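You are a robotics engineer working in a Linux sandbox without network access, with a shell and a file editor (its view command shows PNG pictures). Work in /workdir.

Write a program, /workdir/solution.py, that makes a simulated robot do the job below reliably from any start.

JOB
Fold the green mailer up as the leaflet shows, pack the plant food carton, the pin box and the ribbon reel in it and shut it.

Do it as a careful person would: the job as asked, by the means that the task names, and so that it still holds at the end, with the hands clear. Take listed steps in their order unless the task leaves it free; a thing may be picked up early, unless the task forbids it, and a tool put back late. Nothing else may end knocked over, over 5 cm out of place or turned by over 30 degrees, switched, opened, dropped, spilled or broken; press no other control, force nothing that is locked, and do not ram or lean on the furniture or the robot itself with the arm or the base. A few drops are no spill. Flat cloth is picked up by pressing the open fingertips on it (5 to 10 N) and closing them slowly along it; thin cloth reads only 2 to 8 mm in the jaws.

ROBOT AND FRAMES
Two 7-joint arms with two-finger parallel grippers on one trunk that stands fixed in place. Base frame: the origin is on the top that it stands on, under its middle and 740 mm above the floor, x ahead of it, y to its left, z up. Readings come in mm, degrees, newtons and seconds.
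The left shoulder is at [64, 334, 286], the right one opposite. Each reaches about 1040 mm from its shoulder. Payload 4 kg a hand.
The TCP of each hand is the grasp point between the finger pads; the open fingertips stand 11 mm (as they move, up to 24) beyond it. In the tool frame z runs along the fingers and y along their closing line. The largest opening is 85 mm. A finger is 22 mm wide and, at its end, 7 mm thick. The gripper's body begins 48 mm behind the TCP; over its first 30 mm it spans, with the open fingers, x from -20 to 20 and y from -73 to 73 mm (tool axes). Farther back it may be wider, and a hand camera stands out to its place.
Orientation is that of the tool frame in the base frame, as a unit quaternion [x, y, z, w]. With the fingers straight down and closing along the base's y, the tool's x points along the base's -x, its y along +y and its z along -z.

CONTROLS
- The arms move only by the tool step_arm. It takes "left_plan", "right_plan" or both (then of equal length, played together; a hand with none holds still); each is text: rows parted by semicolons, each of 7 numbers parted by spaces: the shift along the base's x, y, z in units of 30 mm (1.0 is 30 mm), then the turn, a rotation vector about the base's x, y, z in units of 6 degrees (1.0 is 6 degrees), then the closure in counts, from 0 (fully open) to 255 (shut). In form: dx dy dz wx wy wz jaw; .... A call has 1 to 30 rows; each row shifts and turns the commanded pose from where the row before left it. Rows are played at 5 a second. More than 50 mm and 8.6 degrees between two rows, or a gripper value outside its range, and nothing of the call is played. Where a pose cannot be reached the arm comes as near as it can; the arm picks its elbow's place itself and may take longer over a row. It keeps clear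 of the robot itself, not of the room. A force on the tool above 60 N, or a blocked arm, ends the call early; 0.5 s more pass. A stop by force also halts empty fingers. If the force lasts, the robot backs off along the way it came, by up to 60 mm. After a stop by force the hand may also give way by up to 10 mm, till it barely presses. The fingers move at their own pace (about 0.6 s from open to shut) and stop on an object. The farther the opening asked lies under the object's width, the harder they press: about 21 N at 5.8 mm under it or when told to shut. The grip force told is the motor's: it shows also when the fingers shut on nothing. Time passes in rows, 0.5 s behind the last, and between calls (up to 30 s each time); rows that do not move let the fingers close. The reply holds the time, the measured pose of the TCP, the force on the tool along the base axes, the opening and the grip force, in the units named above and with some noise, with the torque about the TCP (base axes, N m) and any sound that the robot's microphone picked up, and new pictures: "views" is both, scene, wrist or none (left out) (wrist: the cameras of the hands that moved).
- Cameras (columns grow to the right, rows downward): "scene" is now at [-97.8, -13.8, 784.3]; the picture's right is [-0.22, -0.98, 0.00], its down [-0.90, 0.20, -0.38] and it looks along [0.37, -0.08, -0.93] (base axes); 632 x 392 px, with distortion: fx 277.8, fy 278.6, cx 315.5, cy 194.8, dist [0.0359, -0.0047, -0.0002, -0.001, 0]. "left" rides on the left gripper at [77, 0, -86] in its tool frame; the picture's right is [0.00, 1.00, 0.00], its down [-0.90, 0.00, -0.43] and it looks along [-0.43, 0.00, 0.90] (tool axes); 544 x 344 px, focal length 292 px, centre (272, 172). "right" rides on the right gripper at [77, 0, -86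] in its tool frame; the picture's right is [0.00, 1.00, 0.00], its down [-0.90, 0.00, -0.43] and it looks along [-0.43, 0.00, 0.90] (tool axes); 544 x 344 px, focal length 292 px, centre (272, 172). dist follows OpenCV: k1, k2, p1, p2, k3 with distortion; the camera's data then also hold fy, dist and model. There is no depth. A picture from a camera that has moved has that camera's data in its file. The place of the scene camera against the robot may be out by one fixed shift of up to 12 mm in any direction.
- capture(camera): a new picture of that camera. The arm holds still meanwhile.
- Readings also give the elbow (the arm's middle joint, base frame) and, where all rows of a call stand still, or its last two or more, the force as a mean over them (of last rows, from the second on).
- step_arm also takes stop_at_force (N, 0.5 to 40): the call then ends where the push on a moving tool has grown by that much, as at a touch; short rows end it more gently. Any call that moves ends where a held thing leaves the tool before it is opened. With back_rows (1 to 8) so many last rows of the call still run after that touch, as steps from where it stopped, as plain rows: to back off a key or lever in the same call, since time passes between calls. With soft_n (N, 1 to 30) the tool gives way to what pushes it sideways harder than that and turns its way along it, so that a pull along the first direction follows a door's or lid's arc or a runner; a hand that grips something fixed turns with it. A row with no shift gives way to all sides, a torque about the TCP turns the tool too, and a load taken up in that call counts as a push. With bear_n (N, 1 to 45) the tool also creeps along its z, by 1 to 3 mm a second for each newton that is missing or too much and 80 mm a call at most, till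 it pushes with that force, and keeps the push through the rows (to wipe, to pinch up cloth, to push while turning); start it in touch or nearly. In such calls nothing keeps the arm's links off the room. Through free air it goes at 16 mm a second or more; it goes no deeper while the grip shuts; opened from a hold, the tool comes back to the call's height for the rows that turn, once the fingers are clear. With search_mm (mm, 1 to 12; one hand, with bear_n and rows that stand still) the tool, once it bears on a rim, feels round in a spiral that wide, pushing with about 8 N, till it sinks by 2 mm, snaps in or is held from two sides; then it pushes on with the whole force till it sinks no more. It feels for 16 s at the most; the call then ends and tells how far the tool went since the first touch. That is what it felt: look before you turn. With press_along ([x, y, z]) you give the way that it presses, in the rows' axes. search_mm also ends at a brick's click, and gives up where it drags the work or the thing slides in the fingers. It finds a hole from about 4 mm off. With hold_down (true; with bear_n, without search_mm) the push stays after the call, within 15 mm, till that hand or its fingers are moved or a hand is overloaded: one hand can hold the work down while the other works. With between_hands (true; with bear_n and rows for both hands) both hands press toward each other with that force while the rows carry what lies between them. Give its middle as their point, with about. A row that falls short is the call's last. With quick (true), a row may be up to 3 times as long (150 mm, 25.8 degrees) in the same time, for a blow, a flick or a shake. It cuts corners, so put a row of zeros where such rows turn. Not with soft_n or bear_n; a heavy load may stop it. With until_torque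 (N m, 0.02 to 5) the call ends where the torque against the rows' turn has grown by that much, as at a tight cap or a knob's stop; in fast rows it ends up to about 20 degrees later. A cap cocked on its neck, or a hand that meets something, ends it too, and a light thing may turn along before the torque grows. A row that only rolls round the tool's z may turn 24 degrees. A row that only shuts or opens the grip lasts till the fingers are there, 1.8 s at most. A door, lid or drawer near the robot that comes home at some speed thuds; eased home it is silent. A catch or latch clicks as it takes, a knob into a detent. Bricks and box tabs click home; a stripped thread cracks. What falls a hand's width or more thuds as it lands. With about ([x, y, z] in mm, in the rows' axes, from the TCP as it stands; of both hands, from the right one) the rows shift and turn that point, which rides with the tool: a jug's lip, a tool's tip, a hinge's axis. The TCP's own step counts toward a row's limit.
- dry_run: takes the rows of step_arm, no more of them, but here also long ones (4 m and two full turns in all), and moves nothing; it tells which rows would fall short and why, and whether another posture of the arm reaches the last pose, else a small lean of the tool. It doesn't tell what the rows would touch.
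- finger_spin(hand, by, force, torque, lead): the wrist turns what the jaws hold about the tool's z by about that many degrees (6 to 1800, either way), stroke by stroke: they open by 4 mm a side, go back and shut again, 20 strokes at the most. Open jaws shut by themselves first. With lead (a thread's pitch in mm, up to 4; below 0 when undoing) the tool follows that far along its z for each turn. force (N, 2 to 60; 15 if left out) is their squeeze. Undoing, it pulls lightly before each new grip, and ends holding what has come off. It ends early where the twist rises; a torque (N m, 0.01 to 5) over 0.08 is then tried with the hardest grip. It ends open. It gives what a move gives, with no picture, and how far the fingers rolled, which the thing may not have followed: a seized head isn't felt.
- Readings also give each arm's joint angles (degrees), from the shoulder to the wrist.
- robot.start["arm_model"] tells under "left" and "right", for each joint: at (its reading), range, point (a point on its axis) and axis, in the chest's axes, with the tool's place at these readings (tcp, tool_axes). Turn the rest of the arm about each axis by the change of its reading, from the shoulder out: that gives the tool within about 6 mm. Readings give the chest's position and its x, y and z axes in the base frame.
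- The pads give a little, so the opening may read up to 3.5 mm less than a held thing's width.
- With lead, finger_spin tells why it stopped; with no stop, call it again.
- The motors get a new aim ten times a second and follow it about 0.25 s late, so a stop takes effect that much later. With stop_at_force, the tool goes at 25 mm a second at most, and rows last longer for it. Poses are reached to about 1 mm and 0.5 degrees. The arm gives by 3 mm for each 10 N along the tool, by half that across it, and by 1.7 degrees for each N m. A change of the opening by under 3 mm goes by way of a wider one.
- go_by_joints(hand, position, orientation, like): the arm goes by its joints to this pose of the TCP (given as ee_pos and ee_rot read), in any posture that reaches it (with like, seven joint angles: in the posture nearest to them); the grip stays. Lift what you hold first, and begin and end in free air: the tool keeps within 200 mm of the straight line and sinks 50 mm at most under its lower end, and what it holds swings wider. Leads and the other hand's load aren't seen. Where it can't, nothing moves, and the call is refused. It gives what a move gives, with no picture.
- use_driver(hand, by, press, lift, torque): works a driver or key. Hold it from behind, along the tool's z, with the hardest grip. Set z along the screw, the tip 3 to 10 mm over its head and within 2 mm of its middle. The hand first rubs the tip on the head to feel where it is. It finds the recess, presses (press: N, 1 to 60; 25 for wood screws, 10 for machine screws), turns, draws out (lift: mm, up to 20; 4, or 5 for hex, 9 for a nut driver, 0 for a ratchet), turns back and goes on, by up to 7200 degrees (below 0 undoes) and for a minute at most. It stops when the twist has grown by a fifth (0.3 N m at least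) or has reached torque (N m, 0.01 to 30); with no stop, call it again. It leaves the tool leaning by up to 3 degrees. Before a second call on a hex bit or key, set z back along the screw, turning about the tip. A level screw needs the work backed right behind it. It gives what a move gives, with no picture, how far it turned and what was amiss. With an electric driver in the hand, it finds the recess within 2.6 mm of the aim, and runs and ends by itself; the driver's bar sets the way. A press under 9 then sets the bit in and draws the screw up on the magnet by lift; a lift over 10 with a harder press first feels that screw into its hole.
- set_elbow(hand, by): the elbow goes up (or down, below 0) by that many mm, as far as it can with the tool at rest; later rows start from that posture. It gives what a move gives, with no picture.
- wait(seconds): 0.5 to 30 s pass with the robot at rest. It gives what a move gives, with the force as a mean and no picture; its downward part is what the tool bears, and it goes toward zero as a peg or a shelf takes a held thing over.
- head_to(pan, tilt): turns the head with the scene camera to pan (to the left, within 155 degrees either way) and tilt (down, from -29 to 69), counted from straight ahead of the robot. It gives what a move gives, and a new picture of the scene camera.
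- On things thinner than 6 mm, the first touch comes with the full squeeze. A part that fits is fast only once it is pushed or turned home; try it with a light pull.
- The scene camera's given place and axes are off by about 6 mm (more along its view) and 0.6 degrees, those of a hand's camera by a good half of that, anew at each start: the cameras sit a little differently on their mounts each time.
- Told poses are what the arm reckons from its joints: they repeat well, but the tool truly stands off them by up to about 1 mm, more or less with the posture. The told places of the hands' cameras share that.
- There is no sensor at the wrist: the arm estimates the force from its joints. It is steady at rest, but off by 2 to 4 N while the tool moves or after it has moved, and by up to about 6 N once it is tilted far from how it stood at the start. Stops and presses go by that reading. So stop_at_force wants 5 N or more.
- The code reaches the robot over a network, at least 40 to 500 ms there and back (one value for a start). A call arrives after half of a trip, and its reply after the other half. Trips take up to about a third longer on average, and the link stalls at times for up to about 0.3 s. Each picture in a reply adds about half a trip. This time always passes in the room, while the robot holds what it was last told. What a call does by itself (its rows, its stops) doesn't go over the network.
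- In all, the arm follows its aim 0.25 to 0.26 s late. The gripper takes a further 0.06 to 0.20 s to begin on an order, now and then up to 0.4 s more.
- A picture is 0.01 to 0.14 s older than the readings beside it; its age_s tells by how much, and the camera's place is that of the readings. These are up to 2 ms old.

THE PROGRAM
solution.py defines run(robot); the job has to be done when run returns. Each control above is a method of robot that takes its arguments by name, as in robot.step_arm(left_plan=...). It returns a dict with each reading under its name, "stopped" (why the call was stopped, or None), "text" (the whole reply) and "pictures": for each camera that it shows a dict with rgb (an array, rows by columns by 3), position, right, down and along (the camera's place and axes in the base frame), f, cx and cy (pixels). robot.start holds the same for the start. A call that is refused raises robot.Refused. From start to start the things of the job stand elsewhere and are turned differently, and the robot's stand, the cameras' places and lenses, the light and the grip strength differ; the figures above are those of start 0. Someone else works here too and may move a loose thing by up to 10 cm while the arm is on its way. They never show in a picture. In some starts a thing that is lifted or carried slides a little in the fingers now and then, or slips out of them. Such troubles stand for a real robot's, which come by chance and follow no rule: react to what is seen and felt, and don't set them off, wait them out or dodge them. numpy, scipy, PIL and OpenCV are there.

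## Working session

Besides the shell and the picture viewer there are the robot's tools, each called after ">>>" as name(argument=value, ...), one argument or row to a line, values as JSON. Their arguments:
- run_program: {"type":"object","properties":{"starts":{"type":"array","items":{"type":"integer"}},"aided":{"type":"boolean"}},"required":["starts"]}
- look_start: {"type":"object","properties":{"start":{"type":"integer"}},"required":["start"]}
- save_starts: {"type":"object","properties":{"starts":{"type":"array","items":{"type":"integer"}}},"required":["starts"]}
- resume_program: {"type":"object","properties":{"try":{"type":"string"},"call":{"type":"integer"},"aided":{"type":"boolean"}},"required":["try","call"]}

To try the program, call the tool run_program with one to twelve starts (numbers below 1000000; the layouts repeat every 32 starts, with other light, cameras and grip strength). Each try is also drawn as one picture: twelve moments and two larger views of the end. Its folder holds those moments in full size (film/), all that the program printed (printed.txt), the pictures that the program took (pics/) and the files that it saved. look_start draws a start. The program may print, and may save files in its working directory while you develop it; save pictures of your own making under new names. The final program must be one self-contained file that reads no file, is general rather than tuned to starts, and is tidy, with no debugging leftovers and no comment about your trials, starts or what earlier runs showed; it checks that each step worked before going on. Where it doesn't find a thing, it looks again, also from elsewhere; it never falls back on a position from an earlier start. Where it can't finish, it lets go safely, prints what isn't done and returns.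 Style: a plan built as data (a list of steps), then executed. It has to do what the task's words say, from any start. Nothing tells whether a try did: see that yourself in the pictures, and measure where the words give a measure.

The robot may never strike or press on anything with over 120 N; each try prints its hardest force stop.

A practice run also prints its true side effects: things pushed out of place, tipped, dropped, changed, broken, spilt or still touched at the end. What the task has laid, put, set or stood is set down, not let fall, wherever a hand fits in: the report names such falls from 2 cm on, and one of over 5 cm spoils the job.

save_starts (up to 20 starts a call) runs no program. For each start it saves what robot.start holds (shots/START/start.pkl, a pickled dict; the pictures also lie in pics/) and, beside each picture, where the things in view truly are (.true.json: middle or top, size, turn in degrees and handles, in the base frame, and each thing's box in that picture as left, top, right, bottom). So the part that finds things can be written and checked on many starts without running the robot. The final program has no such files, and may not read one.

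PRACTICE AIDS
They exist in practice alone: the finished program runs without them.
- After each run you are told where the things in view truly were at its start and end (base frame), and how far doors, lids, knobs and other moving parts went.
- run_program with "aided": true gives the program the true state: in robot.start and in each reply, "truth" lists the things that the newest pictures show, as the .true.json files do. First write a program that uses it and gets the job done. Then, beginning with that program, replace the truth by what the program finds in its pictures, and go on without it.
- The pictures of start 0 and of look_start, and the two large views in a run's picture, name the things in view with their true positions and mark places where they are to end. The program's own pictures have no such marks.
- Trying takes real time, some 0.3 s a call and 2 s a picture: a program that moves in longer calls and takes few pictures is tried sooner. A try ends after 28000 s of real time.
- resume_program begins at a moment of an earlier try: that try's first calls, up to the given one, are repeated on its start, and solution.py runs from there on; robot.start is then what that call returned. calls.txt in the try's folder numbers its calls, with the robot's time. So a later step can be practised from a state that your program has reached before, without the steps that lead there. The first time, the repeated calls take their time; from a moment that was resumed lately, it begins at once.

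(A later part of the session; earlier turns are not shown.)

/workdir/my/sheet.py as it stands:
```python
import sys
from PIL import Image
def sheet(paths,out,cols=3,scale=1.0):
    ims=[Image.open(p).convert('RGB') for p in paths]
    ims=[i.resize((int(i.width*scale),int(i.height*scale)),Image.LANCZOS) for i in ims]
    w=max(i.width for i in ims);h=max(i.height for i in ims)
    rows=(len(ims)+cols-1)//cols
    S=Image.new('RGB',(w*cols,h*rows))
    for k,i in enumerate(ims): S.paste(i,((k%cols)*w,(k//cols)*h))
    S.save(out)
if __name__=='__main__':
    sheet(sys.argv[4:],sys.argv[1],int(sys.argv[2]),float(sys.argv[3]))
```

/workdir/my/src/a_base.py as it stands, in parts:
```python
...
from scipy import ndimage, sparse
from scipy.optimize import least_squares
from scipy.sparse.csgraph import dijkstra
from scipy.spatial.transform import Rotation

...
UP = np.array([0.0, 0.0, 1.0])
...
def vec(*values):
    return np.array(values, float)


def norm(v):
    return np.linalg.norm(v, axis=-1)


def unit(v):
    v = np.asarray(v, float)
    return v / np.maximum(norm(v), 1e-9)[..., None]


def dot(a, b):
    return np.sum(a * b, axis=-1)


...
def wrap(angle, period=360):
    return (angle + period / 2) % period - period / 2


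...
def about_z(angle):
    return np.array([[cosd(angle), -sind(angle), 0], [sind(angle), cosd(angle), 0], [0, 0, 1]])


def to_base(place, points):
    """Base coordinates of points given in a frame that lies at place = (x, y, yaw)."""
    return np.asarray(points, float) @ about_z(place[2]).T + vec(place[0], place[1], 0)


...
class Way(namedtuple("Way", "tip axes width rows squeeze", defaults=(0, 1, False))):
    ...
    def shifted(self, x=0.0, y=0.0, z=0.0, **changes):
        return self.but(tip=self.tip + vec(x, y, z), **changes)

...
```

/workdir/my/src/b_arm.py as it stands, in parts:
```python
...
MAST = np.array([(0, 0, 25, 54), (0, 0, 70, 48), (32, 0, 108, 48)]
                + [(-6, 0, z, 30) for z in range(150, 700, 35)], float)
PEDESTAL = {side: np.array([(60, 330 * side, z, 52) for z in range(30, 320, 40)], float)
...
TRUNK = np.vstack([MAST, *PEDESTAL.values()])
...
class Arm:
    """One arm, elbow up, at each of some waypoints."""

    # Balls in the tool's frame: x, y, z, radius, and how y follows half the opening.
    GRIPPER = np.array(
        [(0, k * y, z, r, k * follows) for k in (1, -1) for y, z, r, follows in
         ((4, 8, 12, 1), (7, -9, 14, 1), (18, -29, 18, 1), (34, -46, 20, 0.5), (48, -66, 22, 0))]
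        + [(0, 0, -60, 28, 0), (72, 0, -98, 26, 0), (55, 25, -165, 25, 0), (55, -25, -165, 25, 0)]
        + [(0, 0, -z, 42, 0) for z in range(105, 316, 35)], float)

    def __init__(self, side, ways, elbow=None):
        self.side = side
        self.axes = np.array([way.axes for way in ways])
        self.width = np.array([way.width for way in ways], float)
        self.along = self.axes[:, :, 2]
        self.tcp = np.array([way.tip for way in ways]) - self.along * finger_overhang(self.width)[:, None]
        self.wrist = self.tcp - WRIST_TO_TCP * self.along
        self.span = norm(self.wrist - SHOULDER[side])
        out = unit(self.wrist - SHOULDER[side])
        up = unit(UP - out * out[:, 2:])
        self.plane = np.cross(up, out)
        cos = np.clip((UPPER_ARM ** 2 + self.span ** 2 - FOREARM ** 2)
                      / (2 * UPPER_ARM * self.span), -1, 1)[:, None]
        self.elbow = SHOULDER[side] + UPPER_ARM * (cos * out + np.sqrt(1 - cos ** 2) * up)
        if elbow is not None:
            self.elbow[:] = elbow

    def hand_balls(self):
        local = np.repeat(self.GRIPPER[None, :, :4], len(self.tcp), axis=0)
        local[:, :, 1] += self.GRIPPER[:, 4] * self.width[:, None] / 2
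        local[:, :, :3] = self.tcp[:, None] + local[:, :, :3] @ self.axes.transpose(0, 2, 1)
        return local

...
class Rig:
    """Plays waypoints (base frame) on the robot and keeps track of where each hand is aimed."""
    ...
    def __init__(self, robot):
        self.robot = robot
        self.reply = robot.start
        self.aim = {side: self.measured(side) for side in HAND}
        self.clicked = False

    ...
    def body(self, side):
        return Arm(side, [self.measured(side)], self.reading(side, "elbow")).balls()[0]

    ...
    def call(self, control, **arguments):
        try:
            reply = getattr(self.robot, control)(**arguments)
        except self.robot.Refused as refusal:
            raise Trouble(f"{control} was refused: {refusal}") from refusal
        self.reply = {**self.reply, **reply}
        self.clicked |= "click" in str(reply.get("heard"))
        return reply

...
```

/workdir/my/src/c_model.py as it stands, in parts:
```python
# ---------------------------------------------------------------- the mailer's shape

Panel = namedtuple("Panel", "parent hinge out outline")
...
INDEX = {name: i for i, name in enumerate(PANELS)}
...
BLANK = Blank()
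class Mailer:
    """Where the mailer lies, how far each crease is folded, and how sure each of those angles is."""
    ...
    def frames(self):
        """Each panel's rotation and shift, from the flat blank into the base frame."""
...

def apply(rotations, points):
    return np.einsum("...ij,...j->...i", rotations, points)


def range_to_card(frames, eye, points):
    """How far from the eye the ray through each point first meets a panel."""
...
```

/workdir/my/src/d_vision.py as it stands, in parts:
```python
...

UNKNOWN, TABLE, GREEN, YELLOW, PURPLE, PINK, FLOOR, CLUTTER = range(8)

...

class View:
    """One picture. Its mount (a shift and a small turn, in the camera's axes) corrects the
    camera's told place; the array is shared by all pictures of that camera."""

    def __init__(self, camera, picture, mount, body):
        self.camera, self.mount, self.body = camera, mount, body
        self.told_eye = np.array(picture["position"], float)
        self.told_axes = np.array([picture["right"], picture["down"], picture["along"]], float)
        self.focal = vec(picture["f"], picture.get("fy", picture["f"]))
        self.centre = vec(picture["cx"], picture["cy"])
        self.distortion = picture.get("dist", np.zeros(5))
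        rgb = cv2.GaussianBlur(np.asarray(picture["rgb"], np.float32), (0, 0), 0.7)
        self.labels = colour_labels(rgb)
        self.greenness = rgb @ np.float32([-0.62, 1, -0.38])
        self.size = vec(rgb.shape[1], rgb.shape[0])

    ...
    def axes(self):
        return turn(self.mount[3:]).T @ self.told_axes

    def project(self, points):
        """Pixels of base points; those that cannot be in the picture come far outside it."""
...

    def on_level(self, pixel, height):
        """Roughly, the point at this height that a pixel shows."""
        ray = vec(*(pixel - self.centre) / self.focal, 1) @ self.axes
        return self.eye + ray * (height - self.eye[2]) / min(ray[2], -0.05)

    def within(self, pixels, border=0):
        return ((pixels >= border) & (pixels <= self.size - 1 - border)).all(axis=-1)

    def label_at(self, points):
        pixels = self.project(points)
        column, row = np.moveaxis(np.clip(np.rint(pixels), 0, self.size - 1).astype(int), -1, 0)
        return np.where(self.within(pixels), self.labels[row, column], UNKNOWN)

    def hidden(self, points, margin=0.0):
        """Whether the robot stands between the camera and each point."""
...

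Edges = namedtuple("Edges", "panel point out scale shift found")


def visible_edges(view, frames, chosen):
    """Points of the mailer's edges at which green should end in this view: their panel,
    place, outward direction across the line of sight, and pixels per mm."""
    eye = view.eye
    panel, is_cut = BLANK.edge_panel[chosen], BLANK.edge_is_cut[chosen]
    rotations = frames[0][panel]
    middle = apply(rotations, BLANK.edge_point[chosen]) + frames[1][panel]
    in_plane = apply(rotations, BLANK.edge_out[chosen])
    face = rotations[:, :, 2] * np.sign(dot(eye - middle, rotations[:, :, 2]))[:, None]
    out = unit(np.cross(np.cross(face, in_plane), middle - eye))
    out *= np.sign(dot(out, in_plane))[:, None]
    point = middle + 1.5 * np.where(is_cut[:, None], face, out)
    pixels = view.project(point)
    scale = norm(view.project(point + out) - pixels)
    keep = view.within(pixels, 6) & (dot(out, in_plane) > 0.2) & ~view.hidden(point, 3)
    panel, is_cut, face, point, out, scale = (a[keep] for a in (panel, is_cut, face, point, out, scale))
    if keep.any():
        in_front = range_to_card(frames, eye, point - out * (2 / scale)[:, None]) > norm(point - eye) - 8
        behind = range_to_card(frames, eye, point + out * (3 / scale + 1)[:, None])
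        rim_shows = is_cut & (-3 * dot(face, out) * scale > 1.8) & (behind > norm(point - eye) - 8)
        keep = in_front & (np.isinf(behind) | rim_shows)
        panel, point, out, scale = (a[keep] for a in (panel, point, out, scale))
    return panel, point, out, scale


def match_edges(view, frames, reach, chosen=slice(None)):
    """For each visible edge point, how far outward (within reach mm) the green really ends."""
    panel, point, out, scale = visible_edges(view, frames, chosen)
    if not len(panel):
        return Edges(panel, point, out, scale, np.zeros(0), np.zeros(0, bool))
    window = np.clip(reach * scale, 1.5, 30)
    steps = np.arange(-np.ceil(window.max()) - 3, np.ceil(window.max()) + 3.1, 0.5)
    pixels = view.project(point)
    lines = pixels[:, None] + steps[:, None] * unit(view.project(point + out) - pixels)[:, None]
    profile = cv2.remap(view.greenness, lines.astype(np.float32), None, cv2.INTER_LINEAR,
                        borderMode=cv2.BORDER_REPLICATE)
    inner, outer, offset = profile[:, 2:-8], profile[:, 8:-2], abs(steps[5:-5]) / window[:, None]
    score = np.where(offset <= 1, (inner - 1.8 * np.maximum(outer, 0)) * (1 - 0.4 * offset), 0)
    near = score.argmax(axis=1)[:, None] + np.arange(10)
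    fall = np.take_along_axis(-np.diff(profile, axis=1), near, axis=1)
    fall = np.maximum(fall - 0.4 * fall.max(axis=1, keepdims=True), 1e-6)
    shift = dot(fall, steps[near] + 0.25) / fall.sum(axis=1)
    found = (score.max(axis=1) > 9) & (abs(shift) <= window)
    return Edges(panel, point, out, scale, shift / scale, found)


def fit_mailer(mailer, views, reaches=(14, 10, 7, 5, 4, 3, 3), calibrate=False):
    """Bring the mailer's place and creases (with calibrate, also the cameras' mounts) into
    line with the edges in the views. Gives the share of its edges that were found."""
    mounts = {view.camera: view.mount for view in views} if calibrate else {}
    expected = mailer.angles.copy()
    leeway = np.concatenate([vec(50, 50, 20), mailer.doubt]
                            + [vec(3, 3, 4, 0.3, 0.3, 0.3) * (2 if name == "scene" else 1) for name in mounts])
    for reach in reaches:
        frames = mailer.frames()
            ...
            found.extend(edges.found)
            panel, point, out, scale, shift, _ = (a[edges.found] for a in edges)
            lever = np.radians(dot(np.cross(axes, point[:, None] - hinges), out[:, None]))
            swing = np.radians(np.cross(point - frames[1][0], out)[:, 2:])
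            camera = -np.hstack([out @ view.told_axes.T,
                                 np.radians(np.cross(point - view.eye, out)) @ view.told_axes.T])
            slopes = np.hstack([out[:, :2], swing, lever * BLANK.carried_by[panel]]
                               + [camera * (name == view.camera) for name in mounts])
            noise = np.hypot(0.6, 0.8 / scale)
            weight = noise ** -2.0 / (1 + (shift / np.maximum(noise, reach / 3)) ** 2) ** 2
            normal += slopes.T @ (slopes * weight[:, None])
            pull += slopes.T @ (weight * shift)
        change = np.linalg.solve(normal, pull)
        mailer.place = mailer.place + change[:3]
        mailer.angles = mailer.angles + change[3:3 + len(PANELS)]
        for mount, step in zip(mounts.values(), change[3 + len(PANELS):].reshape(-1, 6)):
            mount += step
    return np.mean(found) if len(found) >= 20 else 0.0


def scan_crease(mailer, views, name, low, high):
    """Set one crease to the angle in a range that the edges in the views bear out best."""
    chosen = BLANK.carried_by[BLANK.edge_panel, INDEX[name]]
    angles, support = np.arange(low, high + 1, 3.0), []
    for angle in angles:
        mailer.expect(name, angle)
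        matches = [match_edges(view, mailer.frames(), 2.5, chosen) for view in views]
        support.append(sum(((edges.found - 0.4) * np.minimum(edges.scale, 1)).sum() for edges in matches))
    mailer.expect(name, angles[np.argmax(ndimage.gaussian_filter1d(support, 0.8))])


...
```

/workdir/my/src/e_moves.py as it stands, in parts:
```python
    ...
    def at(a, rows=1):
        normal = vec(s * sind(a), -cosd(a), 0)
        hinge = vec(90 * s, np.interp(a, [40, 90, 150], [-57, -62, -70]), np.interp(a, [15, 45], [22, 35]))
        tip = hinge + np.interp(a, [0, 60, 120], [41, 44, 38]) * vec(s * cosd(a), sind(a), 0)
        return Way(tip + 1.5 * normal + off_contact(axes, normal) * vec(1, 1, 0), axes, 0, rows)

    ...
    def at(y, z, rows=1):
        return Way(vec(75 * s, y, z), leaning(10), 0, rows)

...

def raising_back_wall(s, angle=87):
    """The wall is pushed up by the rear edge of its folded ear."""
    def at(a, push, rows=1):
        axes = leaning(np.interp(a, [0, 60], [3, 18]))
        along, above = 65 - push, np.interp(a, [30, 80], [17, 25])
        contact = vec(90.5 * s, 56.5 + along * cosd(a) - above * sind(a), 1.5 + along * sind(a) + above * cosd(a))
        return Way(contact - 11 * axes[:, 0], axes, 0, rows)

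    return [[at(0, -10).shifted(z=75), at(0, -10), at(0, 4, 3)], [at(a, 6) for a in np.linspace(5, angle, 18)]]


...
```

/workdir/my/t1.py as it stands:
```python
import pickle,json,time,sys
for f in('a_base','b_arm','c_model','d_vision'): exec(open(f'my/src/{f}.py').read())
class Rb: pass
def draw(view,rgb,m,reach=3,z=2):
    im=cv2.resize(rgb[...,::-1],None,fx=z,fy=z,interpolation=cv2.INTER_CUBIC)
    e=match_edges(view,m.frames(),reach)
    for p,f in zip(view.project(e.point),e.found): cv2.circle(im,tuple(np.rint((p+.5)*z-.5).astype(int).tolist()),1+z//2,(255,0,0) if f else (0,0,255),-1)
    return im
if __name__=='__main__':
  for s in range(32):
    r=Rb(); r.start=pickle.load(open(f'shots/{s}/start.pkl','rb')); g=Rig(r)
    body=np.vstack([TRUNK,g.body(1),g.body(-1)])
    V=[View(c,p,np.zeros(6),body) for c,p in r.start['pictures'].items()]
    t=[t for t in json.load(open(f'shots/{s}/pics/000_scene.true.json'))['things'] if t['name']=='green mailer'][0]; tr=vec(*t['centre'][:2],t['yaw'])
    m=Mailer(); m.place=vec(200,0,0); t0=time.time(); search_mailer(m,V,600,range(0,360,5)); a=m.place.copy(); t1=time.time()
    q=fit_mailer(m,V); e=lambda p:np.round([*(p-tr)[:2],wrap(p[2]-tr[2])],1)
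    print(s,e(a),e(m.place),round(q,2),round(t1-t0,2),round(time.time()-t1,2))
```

>>> run_program(
  starts=[21,26],
  aided=true,
)

```text
start 21: the program ran to its end; ended at 4 s after 2 calls; force stops 0; side effects: none; picture: runs/042_start21/film.png
truly, at the start (base frame, mm): green mailer middle [210.0, -434.0, 2.0], turned -59.0 degrees; plant food carton middle [138.0, -96.0, 8.0], turned 14.0 degrees; pin box middle [460.0, -675.0, 8.0], turned -77.0 degrees; ribbon reel middle [518.0, -433.0, 8.0], turned 64.0 degrees; leaflet middle [572.0, -96.0, 133.0], turned -47.0 degrees; green mailer right inner wall middle [315.0, -607.0, 2.0], turned to 0.0 degrees (shut 90.0, open 0.0); green mailer right back ear middle [346.0, -485.0, 2.0], turned to 0.0 degrees (shut 90.0, open 0.0); green mailer right wall top middle [296.0, -575.0, 2.0], turned to 0.0 degrees (shut 90.0, open 0.0); green mailer right outer wall middle [276.0, -543.0, 2.0], turned to -0.0 degrees (shut 90.0, open 0.0); green mailer right lid wing middle [420.0, -432.0, 2.0], turned to 0.0 degrees (shut 90.0, open 0.0); green mailer back wall middle [288.0, -386.0, 2.0], turned to -0.0 degrees (shut 90.0, open 0.0); green mailer lid middle [364.0, -340.0, 2.0], turned to -0.0 degrees (shut 90.0, open 0.0); green mailer tuck flap middle [437.0, -295.0, 2.0], turned to -0.0 degrees (shut 90.0, open 0.0); green mailer left lid wing middle [308.0, -248.0, 2.0], turned to 0.0 degrees (shut 90.0, open 0.0)
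truly, at the end (base frame, mm): green mailer middle [210.0, -434.0, 2.0], turned -59.0 degrees; pin box middle [460.0, -675.0, 8.0], turned -77.0 degrees; ribbon reel middle [518.0, -433.0, 8.0], turned 64.0 degrees; leaflet middle [572.0, -96.0, 133.0], turned -47.0 degrees; green mailer right inner wall middle [315.0, -607.0, 2.0], turned to 0.0 degrees (shut 90.0, open 0.0); green mailer right back ear middle [346.0, -485.0, 2.0], turned to 0.0 degrees (shut 90.0, open 0.0); green mailer right wall top middle [296.0, -575.0, 2.0], turned to 0.0 degrees (shut 90.0, open 0.0); green mailer right outer wall middle [276.0, -543.0, 2.0], turned to -0.0 degrees (shut 90.0, open 0.0); green mailer right lid wing middle [420.0, -432.0, 2.0], turned to 0.0 degrees (shut 90.0, open 0.0); green mailer back wall middle [288.0, -386.0, 2.0], turned to -0.0 degrees (shut 90.0, open 0.0); green mailer lid middle [364.0, -340.0, 2.0], turned to -0.0 degrees (shut 90.0, open 0.0); green mailer tuck flap middle [437.0, -295.0, 2.0], turned to -0.0 degrees (shut 90.0, open 0.0); green mailer left lid wing middle [308.0, -248.0, 2.0], turned to 0.0 degrees (shut 90.0, open 0.0)
truly, parts that move: green mailer right inner wall turns from 90 (shut) to 0 (open) degrees: 0 at the start, 0 to 0 on the way, 0 at the end; green mailer right back ear turns from 90 (shut) to 0 (open) degrees: 0 at the start, 0 to 0 on the way, 0 at the end; green mailer right wall top turns from 90 (shut) to 0 (open) degrees: 0 at the start, 0 to 0 on the way, 0 at the end; green mailer right outer wall turns from 90 (shut) to 0 (open) degrees: -0 at the start, -0 to -0 on the way, -0 at the end; green mailer right lid wing turns from 90 (shut) to 0 (open) degrees: 0 at the start, 0 to 0 on the way, 0 at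 the end; green mailer back wall turns from 90 (shut) to 0 (open) degrees: -0 at the start, -0 to -0 on the way, -0 at the end; green mailer lid turns from 90 (shut) to 0 (open) degrees: -0 at the start, -0 to -0 on the way, -0 at the end; green mailer tuck flap turns from 90 (shut) to 0 (open) degrees: -0 at the start, -0 to -0 on the way, -0 at the end

start 26: the program ran to its end; ended at 3 s after 2 calls; force stops 0; side effects: none; picture: runs/042_start26/film.png
truly, at the start (base frame, mm): green mailer middle [203.0, -443.0, 2.0], turned -65.0 degrees; plant food carton middle [15.0, -127.0, 8.0], turned -122.0 degrees; pin box middle [519.0, -592.0, 8.0], turned 4.0 degrees; ribbon reel middle [521.0, -448.0, 8.0], turned 144.0 degrees; leaflet middle [551.0, -139.0, 133.0], turned -43.0 degrees; green mailer right back ear middle [333.0, -508.0, 2.0], turned to 0.0 degrees (shut 90.0, open 0.0); green mailer right inner wall middle [290.0, -626.0, 2.0], turned to 0.0 degrees (shut 90.0, open 0.0); green mailer right wall top middle [274.0, -593.0, 2.0], turned to 0.0 degrees (shut 90.0, open 0.0); green mailer right lid wing middle [412.0, -463.0, 2.0], turned to 0.0 degrees (shut 90.0, open 0.0); green mailer right outer wall middle [257.0, -558.0, 2.0], turned to -0.0 degrees (shut 90.0, open 0.0); green mailer left lid wing middle [320.0, -268.0, 2.0], turned to 0.0 degrees (shut 90.0, open 0.0); green mailer tuck flap middle [443.0, -329.0, 2.0], turned to -0.0 degrees (shut 90.0, open 0.0); green mailer back wall middle [285.0, -404.0, 2.0], turned to -0.0 degrees (shut 90.0, open 0.0); green mailer lid middle [366.0, -365.0, 2.0], turned to -0.0 degrees (shut 90.0, open 0.0); green mailer left back ear middle [234.0, -300.0, 2.0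], turned to 0.0 degrees (shut 90.0, open 0.0)
truly, at the end (base frame, mm): green mailer middle [203.0, -443.0, 2.0], turned -65.0 degrees; pin box middle [519.0, -592.0, 8.0], turned 4.0 degrees; ribbon reel middle [521.0, -448.0, 8.0], turned 144.0 degrees; leaflet middle [551.0, -139.0, 133.0], turned -43.0 degrees; green mailer right back ear middle [333.0, -508.0, 2.0], turned to 0.0 degrees (shut 90.0, open 0.0); green mailer right inner wall middle [290.0, -626.0, 2.0], turned to 0.0 degrees (shut 90.0, open 0.0); green mailer right wall top middle [274.0, -593.0, 2.0], turned to 0.0 degrees (shut 90.0, open 0.0); green mailer right lid wing middle [412.0, -463.0, 2.0], turned to 0.0 degrees (shut 90.0, open 0.0); green mailer right outer wall middle [257.0, -558.0, 2.0], turned to -0.0 degrees (shut 90.0, open 0.0); green mailer left lid wing middle [320.0, -268.0, 2.0], turned to 0.0 degrees (shut 90.0, open 0.0); green mailer tuck flap middle [443.0, -329.0, 2.0], turned to -0.0 degrees (shut 90.0, open 0.0); green mailer back wall middle [285.0, -404.0, 2.0], turned to -0.0 degrees (shut 90.0, open 0.0); green mailer lid middle [366.0, -365.0, 2.0], turned to -0.0 degrees (shut 90.0, open 0.0)
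truly, parts that move: green mailer right back ear turns from 90 (shut) to 0 (open) degrees: 0 at the start, 0 to 0 on the way, 0 at the end; green mailer right inner wall turns from 90 (shut) to 0 (open) degrees: 0 at the start, 0 to 0 on the way, 0 at the end; green mailer right wall top turns from 90 (shut) to 0 (open) degrees: 0 at the start, 0 to 0 on the way, 0 at the end; green mailer right lid wing turns from 90 (shut) to 0 (open) degrees: 0 at the start, 0 to 0 on the way, 0 at the end; green mailer right outer wall turns from 90 (shut) to 0 (open) degrees: -0 at the start, -0 to -0 on the way, -0 at the end; green mailer left lid wing turns from 90 (shut) to 0 (open) degrees: 0 at the start, 0 to 0 on the way, 0 at the end; green mailer tuck flap turns from 90 (shut) to 0 (open) degrees: -0 at the start, -0 to -0 on the way, -0 at the end; green mailer back wall turns from 90 (shut) to 0 (open) degrees: -0 at the start, -0 to -0 on the way, -0 at the end
```

```bash
cd /workdir && python3 my/sheet.py my/a.png 2 1.3 $(ls runs/042_start21/pics/*scene.png | tail -2) $(ls runs/042_start26/pics/*scene.png | tail -2)
```

```text
(no output)
```

View /workdir/my/a.png

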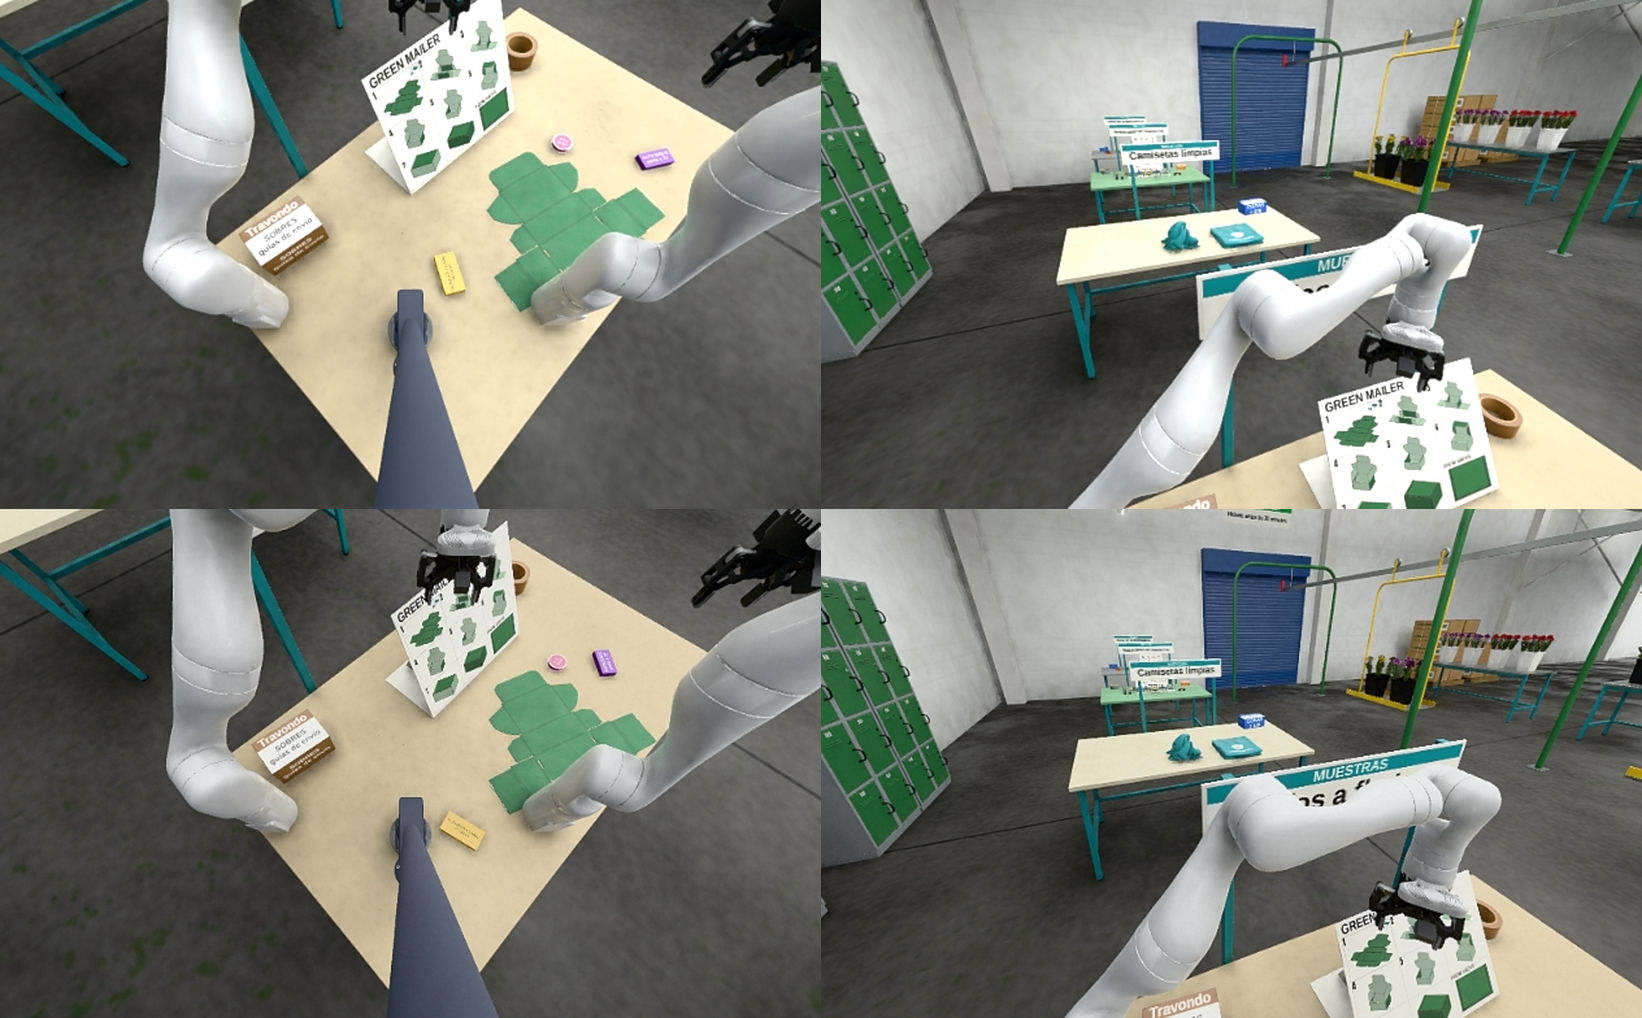

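```bash
cd /workdir && cat > my/t3.py <<'E'
exec(open('my/t1.py').read().split("if __name__")[0])
for s,post,edge,sign in((21,(302,173),((216,240),(520,9)),((1197,277),(1199,337),(1483,226),(1228,466),(1225,266))),(26,(310,689-509),((232,753-509),(513,539-509)),((1202,785-509),(1205,838-509),(1466,740-509),(1228,962-509),(1402,860-509)))):
    o=pickle.load(open(f'runs/042_start{s}/survey.pkl','rb')); A,B=[View('scene',d['pictures']['scene'],np.zeros(6),TRUNK) for d in o]
    p=A.on_level(vec(*post)/1.3,0); a,b=[A.on_level(vec(*e)/1.3,0) for e in edge]; t=unit(b-a); n=np.cross(UP,t)
    print(s,'post',p.round(),'edge',a.round(),b.round(),n.round(2),(p@n).round(),A.eye,B.eye)
    for q in sign:
        r=vec(*((vec(*q)-(821,0))/1.3-B.centre)/B.focal,1)@B.axes; P=B.eye+r*((p@n+15-B.eye@n)/(r@n)); print('  ',P.round(),'along',((P-a)@t).round())
E
python3 my/t3.py
```

```text
21 post [448. 305.   0.] edge [242. 504.   0.] [1142. -394.    0.] [ 0.71  0.71 -0.  ] 532.0 [-97.7   0.  783.2] [-61.7  45.6 852. ]
   [427. 347. 535.] along 242.0
   [425. 349. 388.] along 239.0
   [ 998. -223.  540.] along 1049.0
   [471. 303. -87.] along 304.0
   [468. 306. 549.] along 301.0
26 post [442. 301.   0.] edge [234. 492.   0.] [1113. -392.    0.] [ 0.71  0.71 -0.  ] 526.0 [-9.770e+01 -1.000e-01  7.833e+02] [-61.8  45.9 852. ]
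   [424. 341. 537.] along 241.0
   [425. 340. 399.] along 243.0
   [ 976. -215.  537.] along 1025.0
   [462. 302. -76.] along 296.0
   [ 895. -133.  128.] along 910.0
```

```bash
cd /workdir/my/src && python3 - <<'E'
import re
def sub(f,a,b):
    s=open(f).read(); assert a in s,(f,a); open(f,'w').write(s.replace(a,b,1))
sub('a_base.py','from scipy.optimize import least_squares\n','')
sub('a_base.py','from scipy.spatial.transform','from scipy.spatial import cKDTree\nfrom scipy.spatial.transform')
sub('b_arm.py','[(-6, 0, z, 30) for z in range(150, 700, 35)]','[(25 - 0.24 * z, 0, z, 28) for z in range(150, 700, 35)]')
sub('b_arm.py','''        + [(0, 0, -z, 42, 0) for z in range(105, 316, 35)], float)
''','''        + [(0, 0, -z, 42, 0) for z in range(105, 316, 35)], float)
    LOAD = np.array([(x, 0, 8, 26, 0) for x in (-32, 32)], float)
''')
sub('b_arm.py','''        self.side = side
''','''        self.side = side
        self.shape = np.vstack([self.GRIPPER, self.LOAD]) if ways[0].squeeze else self.GRIPPER
''')
sub('b_arm.py','np.repeat(self.GRIPPER[None','np.repeat(self.shape[None')
sub('b_arm.py','+= self.GRIPPER[:, 4]','+= self.shape[:, 4]')
sub('b_arm.py','self.clicked = False','self.clicks = 0')
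sub('b_arm.py','self.clicked |= "click" in str(reply.get("heard"))','self.clicks += str(reply.get("heard")).count("click")')
sub('e_moves.py','''def raising_back_wall(s, angle=87):''','''def raising_back_wall(s, start=0.0, angle=87.0):''')
sub('e_moves.py','''    return [[at(0, -10).shifted(z=75), at(0, -10), at(0, 4, 3)], [at(a, 6) for a in np.linspace(5, angle, 18)]]''','''    return [[at(start, -10).shifted(z=75), at(start, -10), at(start, 4, 3)],
            [at(a, 6) for a in np.linspace(start + 5, angle, 18)]]''')
sub('c_model.py','''def apply(rotations, points):
    return np.einsum("...ij,...j->...i", rotations, points)


''','')
sub('a_base.py','''def to_base(place''','''def apply(rotations, points):
    return np.einsum("...ij,...j->...i", rotations, points)


def to_base(place''')
s=open('c_model.py').read()
s+='''class Good(namedtuple("Good", "name colour length width")):
    """One of the things to pack. Its frame lies under its middle, X along its length."""

    HEIGHT = 16.0

    @property
    def is_round(self):
        return self.length == self.width

    def rim(self):
        """Points round the coloured part of its top, and their outward directions."""
        if self.is_round:
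            out = np.array([about_z(angle)[:, 0] for angle in range(0, 360, 12)])
            return 0.42 * self.width * out + self.HEIGHT * UP, out
        half = vec(self.length, self.width, 0) / 2
        sides = [(about_z(angle), t) for angle in range(0, 360, 90) for t in np.linspace(-0.85, 0.85, 9)]
        return (np.array([axes @ vec(1, t, 0) * half for axes, t in sides]) + self.HEIGHT * UP,
                np.array([axes[:, 0] for axes, _ in sides]))

    def top(self):
        return np.vstack([self.rim()[0] * vec(k, k, 1) for k in (0.45, 0.7, 0.92)])


GOODS = (Good("plant food carton", YELLOW, 100, 50), Good("pin box", PURPLE, 85, 45),
         Good("ribbon reel", PINK, 54, 54))


'''
s=s.replace("# ---------------------------------------------------------------- the mailer's shape\n","# ---------------------------------------------------------------- the things' shapes\n\nUNKNOWN, TABLE, GREEN, YELLOW, PURPLE, PINK, FLOOR, CLUTTER = range(8)\n")
open('c_model.py','w').write(s)
s=open('d_vision.py').read()
a=s.index('UNKNOWN, TABLE'); b=s.index('class View')
s=s[:a]+'''def table_colour(rgb):
    hue, saturation, value = cv2.split(cv2.cvtColor(rgb / 255, cv2.COLOR_RGB2HSV))
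    beige = (hue > 24) & (hue < 64) & (saturation > 0.15) & (saturation < 0.42) & (value > 0.45)
    if beige.sum() < 500:
        return BEIGE
    return np.median(rgb[beige & (value > 0.75 * np.percentile(value[beige], 90))], axis=0)


def colour_labels(rgb):
    """What each pixel shows, in a picture that is balanced so that the table is BEIGE."""
    hue, saturation, value = cv2.split(cv2.cvtColor(rgb / BEIGE[0], cv2.COLOR_RGB2HSV))
    labels = np.full(hue.shape, UNKNOWN, np.uint8)
    labels[(saturation < 0.3) & (value < 0.62)] = FLOOR
    labels[(saturation < 0.19) & (value > 0.8)] = CLUTTER
    labels[(hue > 10) & (hue < 35) & (saturation > 0.48) & (value > 0.3)] = CLUTTER
    labels[(hue > 26) & (hue < 62) & (saturation > 0.22) & (saturation < 0.41) & (value > 0.66)] = TABLE
    labels[(hue > 35) & (hue < 62) & (saturation > np.interp(value, [0.5, 0.9], [0.65, 0.42])) & (value > 0.45)] = YELLOW
    labels[(hue > 90) & (hue < 162) & (saturation > 0.2) & (value > 0.15)] = GREEN
    labels[(hue > 250) & (hue < 316) & (saturation > 0.2) & (value > 0.25)] = PURPLE
    labels[((hue > 322) | (hue < 4)) & (saturation > 0.24) & (value > 0.4)] = PINK
    return labels


'''+s[b:]
s=s.replace('def table_colour','BEIGE = np.float32([200, 178, 138])\n\n# For each colour, a mix of the channels that is high on it and nought on the table and in its shadows.\nTINT = {GREEN: (-0.645, 1, -0.355), YELLOW: (0.33, 0.4, -1), PURPLE: (0.645, -1, 0.355), PINK: (0.645, -1, 0.355)}\n\n\ndef table_colour',1)
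s=s.replace('''        self.labels = colour_labels(rgb)
        self.greenness = rgb @ np.float32([-0.62, 1, -0.38])
''','''        self.rgb = rgb * (BEIGE / table_colour(rgb))
        self.labels = colour_labels(self.rgb)
''')
a=s.index('    def on_level'); b=s.index('    def within'); s=s[:a]+s[b:]
a=s.index('def match_edges'); b=s.index('def fit_mailer')
s=s[:a]+'''def match_edges(view, frames, reach, chosen=slice(None)):
    panel, point, out = visible_edges(view, frames, chosen)
    return Edges(panel, point, out, *view.colour_ends(GREEN, point, out, reach))


def edge_weights(scale, shift, reach):
    noise = np.hypot(0.6, 0.8 / scale)
    return noise ** -2.0 / (1 + (shift / np.maximum(noise, reach / 3)) ** 2) ** 2


'''+s[b:]
s=s.replace('''

Edges = namedtuple''','''
    def colour_ends(self, colour, points, out, reach):
        """Look along out, within reach mm of each point, for where a colour ends. Gives the
        pixels per mm there, how many mm farther out it ends, and whether an end was found."""
        if not len(points):
            return np.zeros(0), np.zeros(0), np.zeros(0, bool)
        pixels = self.project(points)
        outward = self.project(points + out) - pixels
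        scale = norm(outward)
        window = np.clip(reach * scale, 1.5, 30)
        steps = np.arange(-np.ceil(window.max()) - 3, np.ceil(window.max()) + 3.1, 0.5)
        lines = np.float32(pixels[:, None] + steps[:, None] * unit(outward)[:, None])
        profile = cv2.remap(self.rgb, lines, None, cv2.INTER_LINEAR, borderMode=cv2.BORDER_REPLICATE) @ TINT[colour]
        inner, outer, offset = profile[:, 2:-8], profile[:, 8:-2], abs(steps[5:-5]) / window[:, None]
        score = np.where(offset <= 1, (inner - 1.8 * np.maximum(outer, 0)) * (1 - 0.4 * offset), 0)
        near = score.argmax(axis=1)[:, None] + np.arange(10)
        fall = np.take_along_axis(-np.diff(profile, axis=1), near, axis=1)
        fall = np.maximum(fall - 0.4 * fall.max(axis=1, keepdims=True), 1e-6)
        shift = dot(fall, steps[near] + 0.25) / fall.sum(axis=1)
        return scale, shift / scale, (score.max(axis=1) > 8) & (abs(shift) <= window)


Edges = namedtuple''',1)
s=s.replace('''place, outward direction across the line of sight, and pixels per mm."""''','''their place and their outward direction across the line of sight."""''')
s=s.replace('''        panel, point, out, scale = (a[keep] for a in (panel, point, out, scale))
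    return panel, point, out, scale''','''        panel, point, out = panel[keep], point[keep], out[keep]
    return panel, point, out''')
s=s.replace('''            noise = np.hypot(0.6, 0.8 / scale)
            weight = noise ** -2.0 / (1 + (shift / np.maximum(noise, reach / 3)) ** 2) ** 2
''','''            weight = edge_weights(scale, shift, reach)
''')
a=s.index('def scan_crease')
s=s[:a]+'''def choose_angles(mailer, views, names, options):
    """Set some creases to those of the optional angles that the edges in the views bear out best."""
    creases = [INDEX[name] for name in names]
    chosen = BLANK.carried_by[BLANK.edge_panel][:, creases].any(axis=1)

    def support(angles):
        mailer.angles[creases] = angles
        matches = [match_edges(view, mailer.frames(), 4, chosen) for view in views]
        return sum(dot(edges.found * np.exp(-(edges.shift / 4) ** 2) - 0.3, np.minimum(edges.scale, 1))
                   for edges in matches)

    mailer.angles[creases] = max(options, key=support)
    mailer.doubt[creases] = 5.0


def search_colour(views, colour, shape, centre, span, yaws):
    """The place, within span mm of a centre and at one of the yaws, where a shape's points cover most of a colour."""
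    cell = 6
    levels, level = np.unique(np.rint(shape[:, 2] / 8) * 8, return_inverse=True)
    inner, rim = span // cell, int(norm(shape[:, :2]).max() / cell) + 1
    offsets = np.mgrid[-inner - rim:inner + rim + 1, -inner - rim:inner + rim + 1, 0:1][..., 0]
    ground = np.moveaxis(offsets, 0, -1) * cell + vec(*centre[:2], 0)
    worth = np.zeros(CLUTTER + 1, np.float32)
    worth[[colour, TABLE]] = 1, -1
    evidence = [sum(worth[view.label_at(ground + UP * z)] for view in views) for z in levels]
    size, best = 2 * inner + 1, []
    for yaw in yaws:
        cells = np.rint(shape @ about_z(yaw).T / cell).astype(int)[:, :2] + rim
        total = sum(evidence[k][i:i + size, j:j + size] for (i, j), k in zip(cells, level))
        total = cv2.GaussianBlur(total, (0, 0), 1.0)
        peak = np.array(np.unravel_index(total.argmax(), total.shape))
        best.append((total.max(), *(centre[:2] + (peak - inner) * cell), yaw))
    return vec(*max(best)[1:])


def find_good(good, views, centre, span, base=0.0):
    """The place of a good that lies flat at this height within span mm of a centre, or None."""
    place = search_colour(views, good.colour, good.top() + UP * base, centre, span,
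                          [0] if good.is_round else range(0, 180, 10))
    rim, rim_out = good.rim()
    for reach in (16, 12, 9, 6, 5, 5):
        normal, pull, found = np.diag(vec(30, 30, 30) ** -2), np.zeros(3), []
        for view in views:
            point, level_out = to_base(place, rim) + UP * base, rim_out @ about_z(place[2]).T
            if not good.is_round:
                point[dot(level_out, view.eye - point) > 0, 2] = base
            out = unit(np.cross(np.cross(UP, level_out), point - view.eye))
            out *= np.sign(dot(out, level_out))[:, None]
            keep = view.within(view.project(point), 6) & ~view.hidden(point)
            scale, shift, seen = view.colour_ends(good.colour, point[keep], out[keep], reach)
            slopes = np.hstack([out[:, :2], np.radians(np.cross(point - vec(*place[:2], 0), out)[:, 2:])])[keep]
            weight = edge_weights(scale, shift, reach) * seen
            normal += slopes.T @ (slopes * weight[:, None])
            pull += slopes.T @ (weight * shift)
            found.append(seen.sum() / len(rim))
        place = place + np.linalg.solve(normal, pull)
    covered = max((view.label_at(to_base(place, good.top()) + UP * base) == good.colour).mean() for view in views)
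    return place if max(found) > 0.6 and covered > 0.35 else None


'''
open('d_vision.py','w').write(s)
E
cd /workdir; cat > my/t2.py <<'E'
exec(open('my/t1.py').read().split("if __name__")[0])
def truth(s):
    T={}
    for c in ['scene','left','right']:
        for t in json.load(open(f'shots/{s}/pics/000_{c}.true.json'))['things']:
            if 'yaw' in t and 'centre' in t: T[t['name']]=vec(*t['centre'][:2],t['yaw'])
    if s==11: T['ribbon reel']=vec(149,-580,0)
    if s==17: T['plant food carton']=vec(250,480,20)
    return T
def load(d):
    r=Rb(); r.start=d; g=Rig(r); body=np.vstack([TRUNK,g.body(1),g.body(-1)])
    return [View(c,p,np.zeros(6),body) for c,p in d['pictures'].items()]
if __name__=='__main__':
  for s,f in [(s,f'runs/041_start{s}/survey.pkl') for s in (29,11,23,30,1,8)]+[(s,f'shots/{s}/start.pkl') for s in range(32)]:
    V=load(pickle.load(open(f,'rb'))); T=truth(s); t0=time.time()
    m=Mailer(); m.place=search_colour(V,GREEN,BLANK.face_point,vec(200,0),600,range(0,360,5))
    q=fit_mailer(m,V,(30,22,14,10,7,5,4,3,3),True); e=lambda p,n,k=360:None if p is None else np.round([*(p-T[n])[:2],wrap(p[2]-T[n][2],k)]).astype(int).tolist()
    print(s,e(m.place,'green mailer'),round(q,2),[e(find_good(g,V,vec(200,0),800),g.name,1 if g.is_round else 180) for g in GOODS],round(time.time()-t0,1))
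E
python3 my/t2.py
```

```text
29 [2, 2, 0] 0.94 [[1, 0, -1], [0, 2, 0], [0, 2, 0]] 0.4
11 [-4, -2, 0] 0.97 [[-4, -4, 0], [-6, 0, 1], [-6, 0, 0]] 0.4
23 [1, -2, 0] 0.96 [[2, 0, 0], [4, -2, 0], [3, -2, 0]] 0.4
30 [-2, 4, 0] 0.94 [[-3, 6, 0], [-1, 3, 0], [-1, 2, 0]] 0.4
1 [0, 2, 0] 0.96 [[1, 2, 1], [0, 0, -1], [0, 0, 0]] 0.4
8 [0, 3, 0] 0.93 [[-1, 1, -1], [-2, 5, -1], [-4, 4, 0]] 0.4
0 [-5, -4, 0] 0.96 [None, [-7, 2, 1], [-3, -5, 0]] 0.4
1 [6, 1, 0] 0.97 [None, None, [7, 0, 0]] 0.4
2 [1, -3, -1] 0.96 [[-1, -1, 0], [3, -4, 0], [2, -4, 0]] 0.4
3 [1, -6, 0] 0.94 [None, [3, -6, 0], [1, -7, 0]] 0.4
4 [-2, -1, 0] 0.93 [[-3, -2, 0], [0, 0, 0], [-2, 0, 0]] 0.4
5 [4, 0, 0] 0.95 [None, [6, 0, 0], [5, -1, 0]] 0.4
6 [2, 3, 0] 0.95 [[0, 2, 0], [3, 2, 1], [2, 5, 0]] 0.4
7 [0, -4, 0] 0.96 [None, [1, -2, 1], [0, -1, 0]] 0.4
8 [-8, -4, 0] 0.92 [[-8, -6, 0], None, None] 0.4
9 [-2, 0, 0] 0.95 [[0, 3, 0], [-3, -2, 0], [-5, -1, 0]] 0.4
10 [7, 2, 0] 0.95 [[6, 0, 0], [5, 3, -1], [4, 3, 0]] 0.4
11 [2, 1, 0] 0.98 [[2, 0, 0], [3, 3, 1], None] 0.4
12 [-4, -3, 0] 0.95 [[-4, -2, 0], [-3, -4, 0], [-5, -6, 0]] 0.4
13 [-2, 0, 0] 0.95 [[-2, 2, 0], [0, 0, 0], [-1, -3, 0]] 0.4
14 [0, 0, 0] 0.96 [[0, -3, 0], [-1, 0, -1], [-2, -1, 0]] 0.4
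15 [-1, -4, 0] 0.96 [None, [0, -2, 0], [-1, -3, 0]] 0.4
16 [-3, 1, 0] 0.97 [None, [-3, -1, -1], [-3, -2, 0]] 0.4
17 [1, -1, 0] 0.96 [None, [1, -1, 0], [0, 0, 0]] 0.4
18 [3, -3, 0] 0.96 [None, [5, -4, 1], [3, -4, 0]] 0.5
19 [-2, -3, 0] 0.95 [[-2, -2, 1], [-5, 1, 1], [-1, -3, 0]] 0.4
20 [1, 0, 1] 0.95 [[-1, 1, 0], [3, -1, 1], [2, -1, 0]] 0.4
21 [1, -3, 0] 0.97 [[1, -4, 1], [1, -3, -1], [0, -4, 0]] 0.4
22 [0, 4, 0] 0.96 [[-1, 2, 0], [1, 2, 2], [-1, 5, 0]] 0.4
23 [-1, 0, 0] 0.95 [[1, 1, 1], [-2, 0, 1], [2, -2, 0]] 0.4
24 [-2, -3, -1] 0.96 [[-1, -4, -1], [-1, -3, -1], [-2, -4, 0]] 0.4
25 [2, -1, 0] 0.94 [[3, 0, 0], [3, -1, 0], [3, -2, 0]] 0.4
26 [1, 2, 0] 0.97 [[1, 0, 0], [1, 2, 0], [0, 1, 0]] 0.4
27 [1, 4, -1] 0.95 [[1, 6, 0], [2, 4, 0], [1, 2, 0]] 0.4
28 [0, -1, 0] 0.96 [None, [0, 0, 0], [0, -1, 0]] 0.4
29 [0, 3, -1] 0.94 [[3, 2, -1], [-3, 3, -2], [-4, 1, 0]] 0.4
30 [0, 2, 0] 0.94 [None, [2, 1, -1], [1, 0, 0]] 0.4
31 [-1, 2, 0] 0.96 [[-2, 2, -1], [-2, 2, 1], [-1, 0, 0]] 0.4
```

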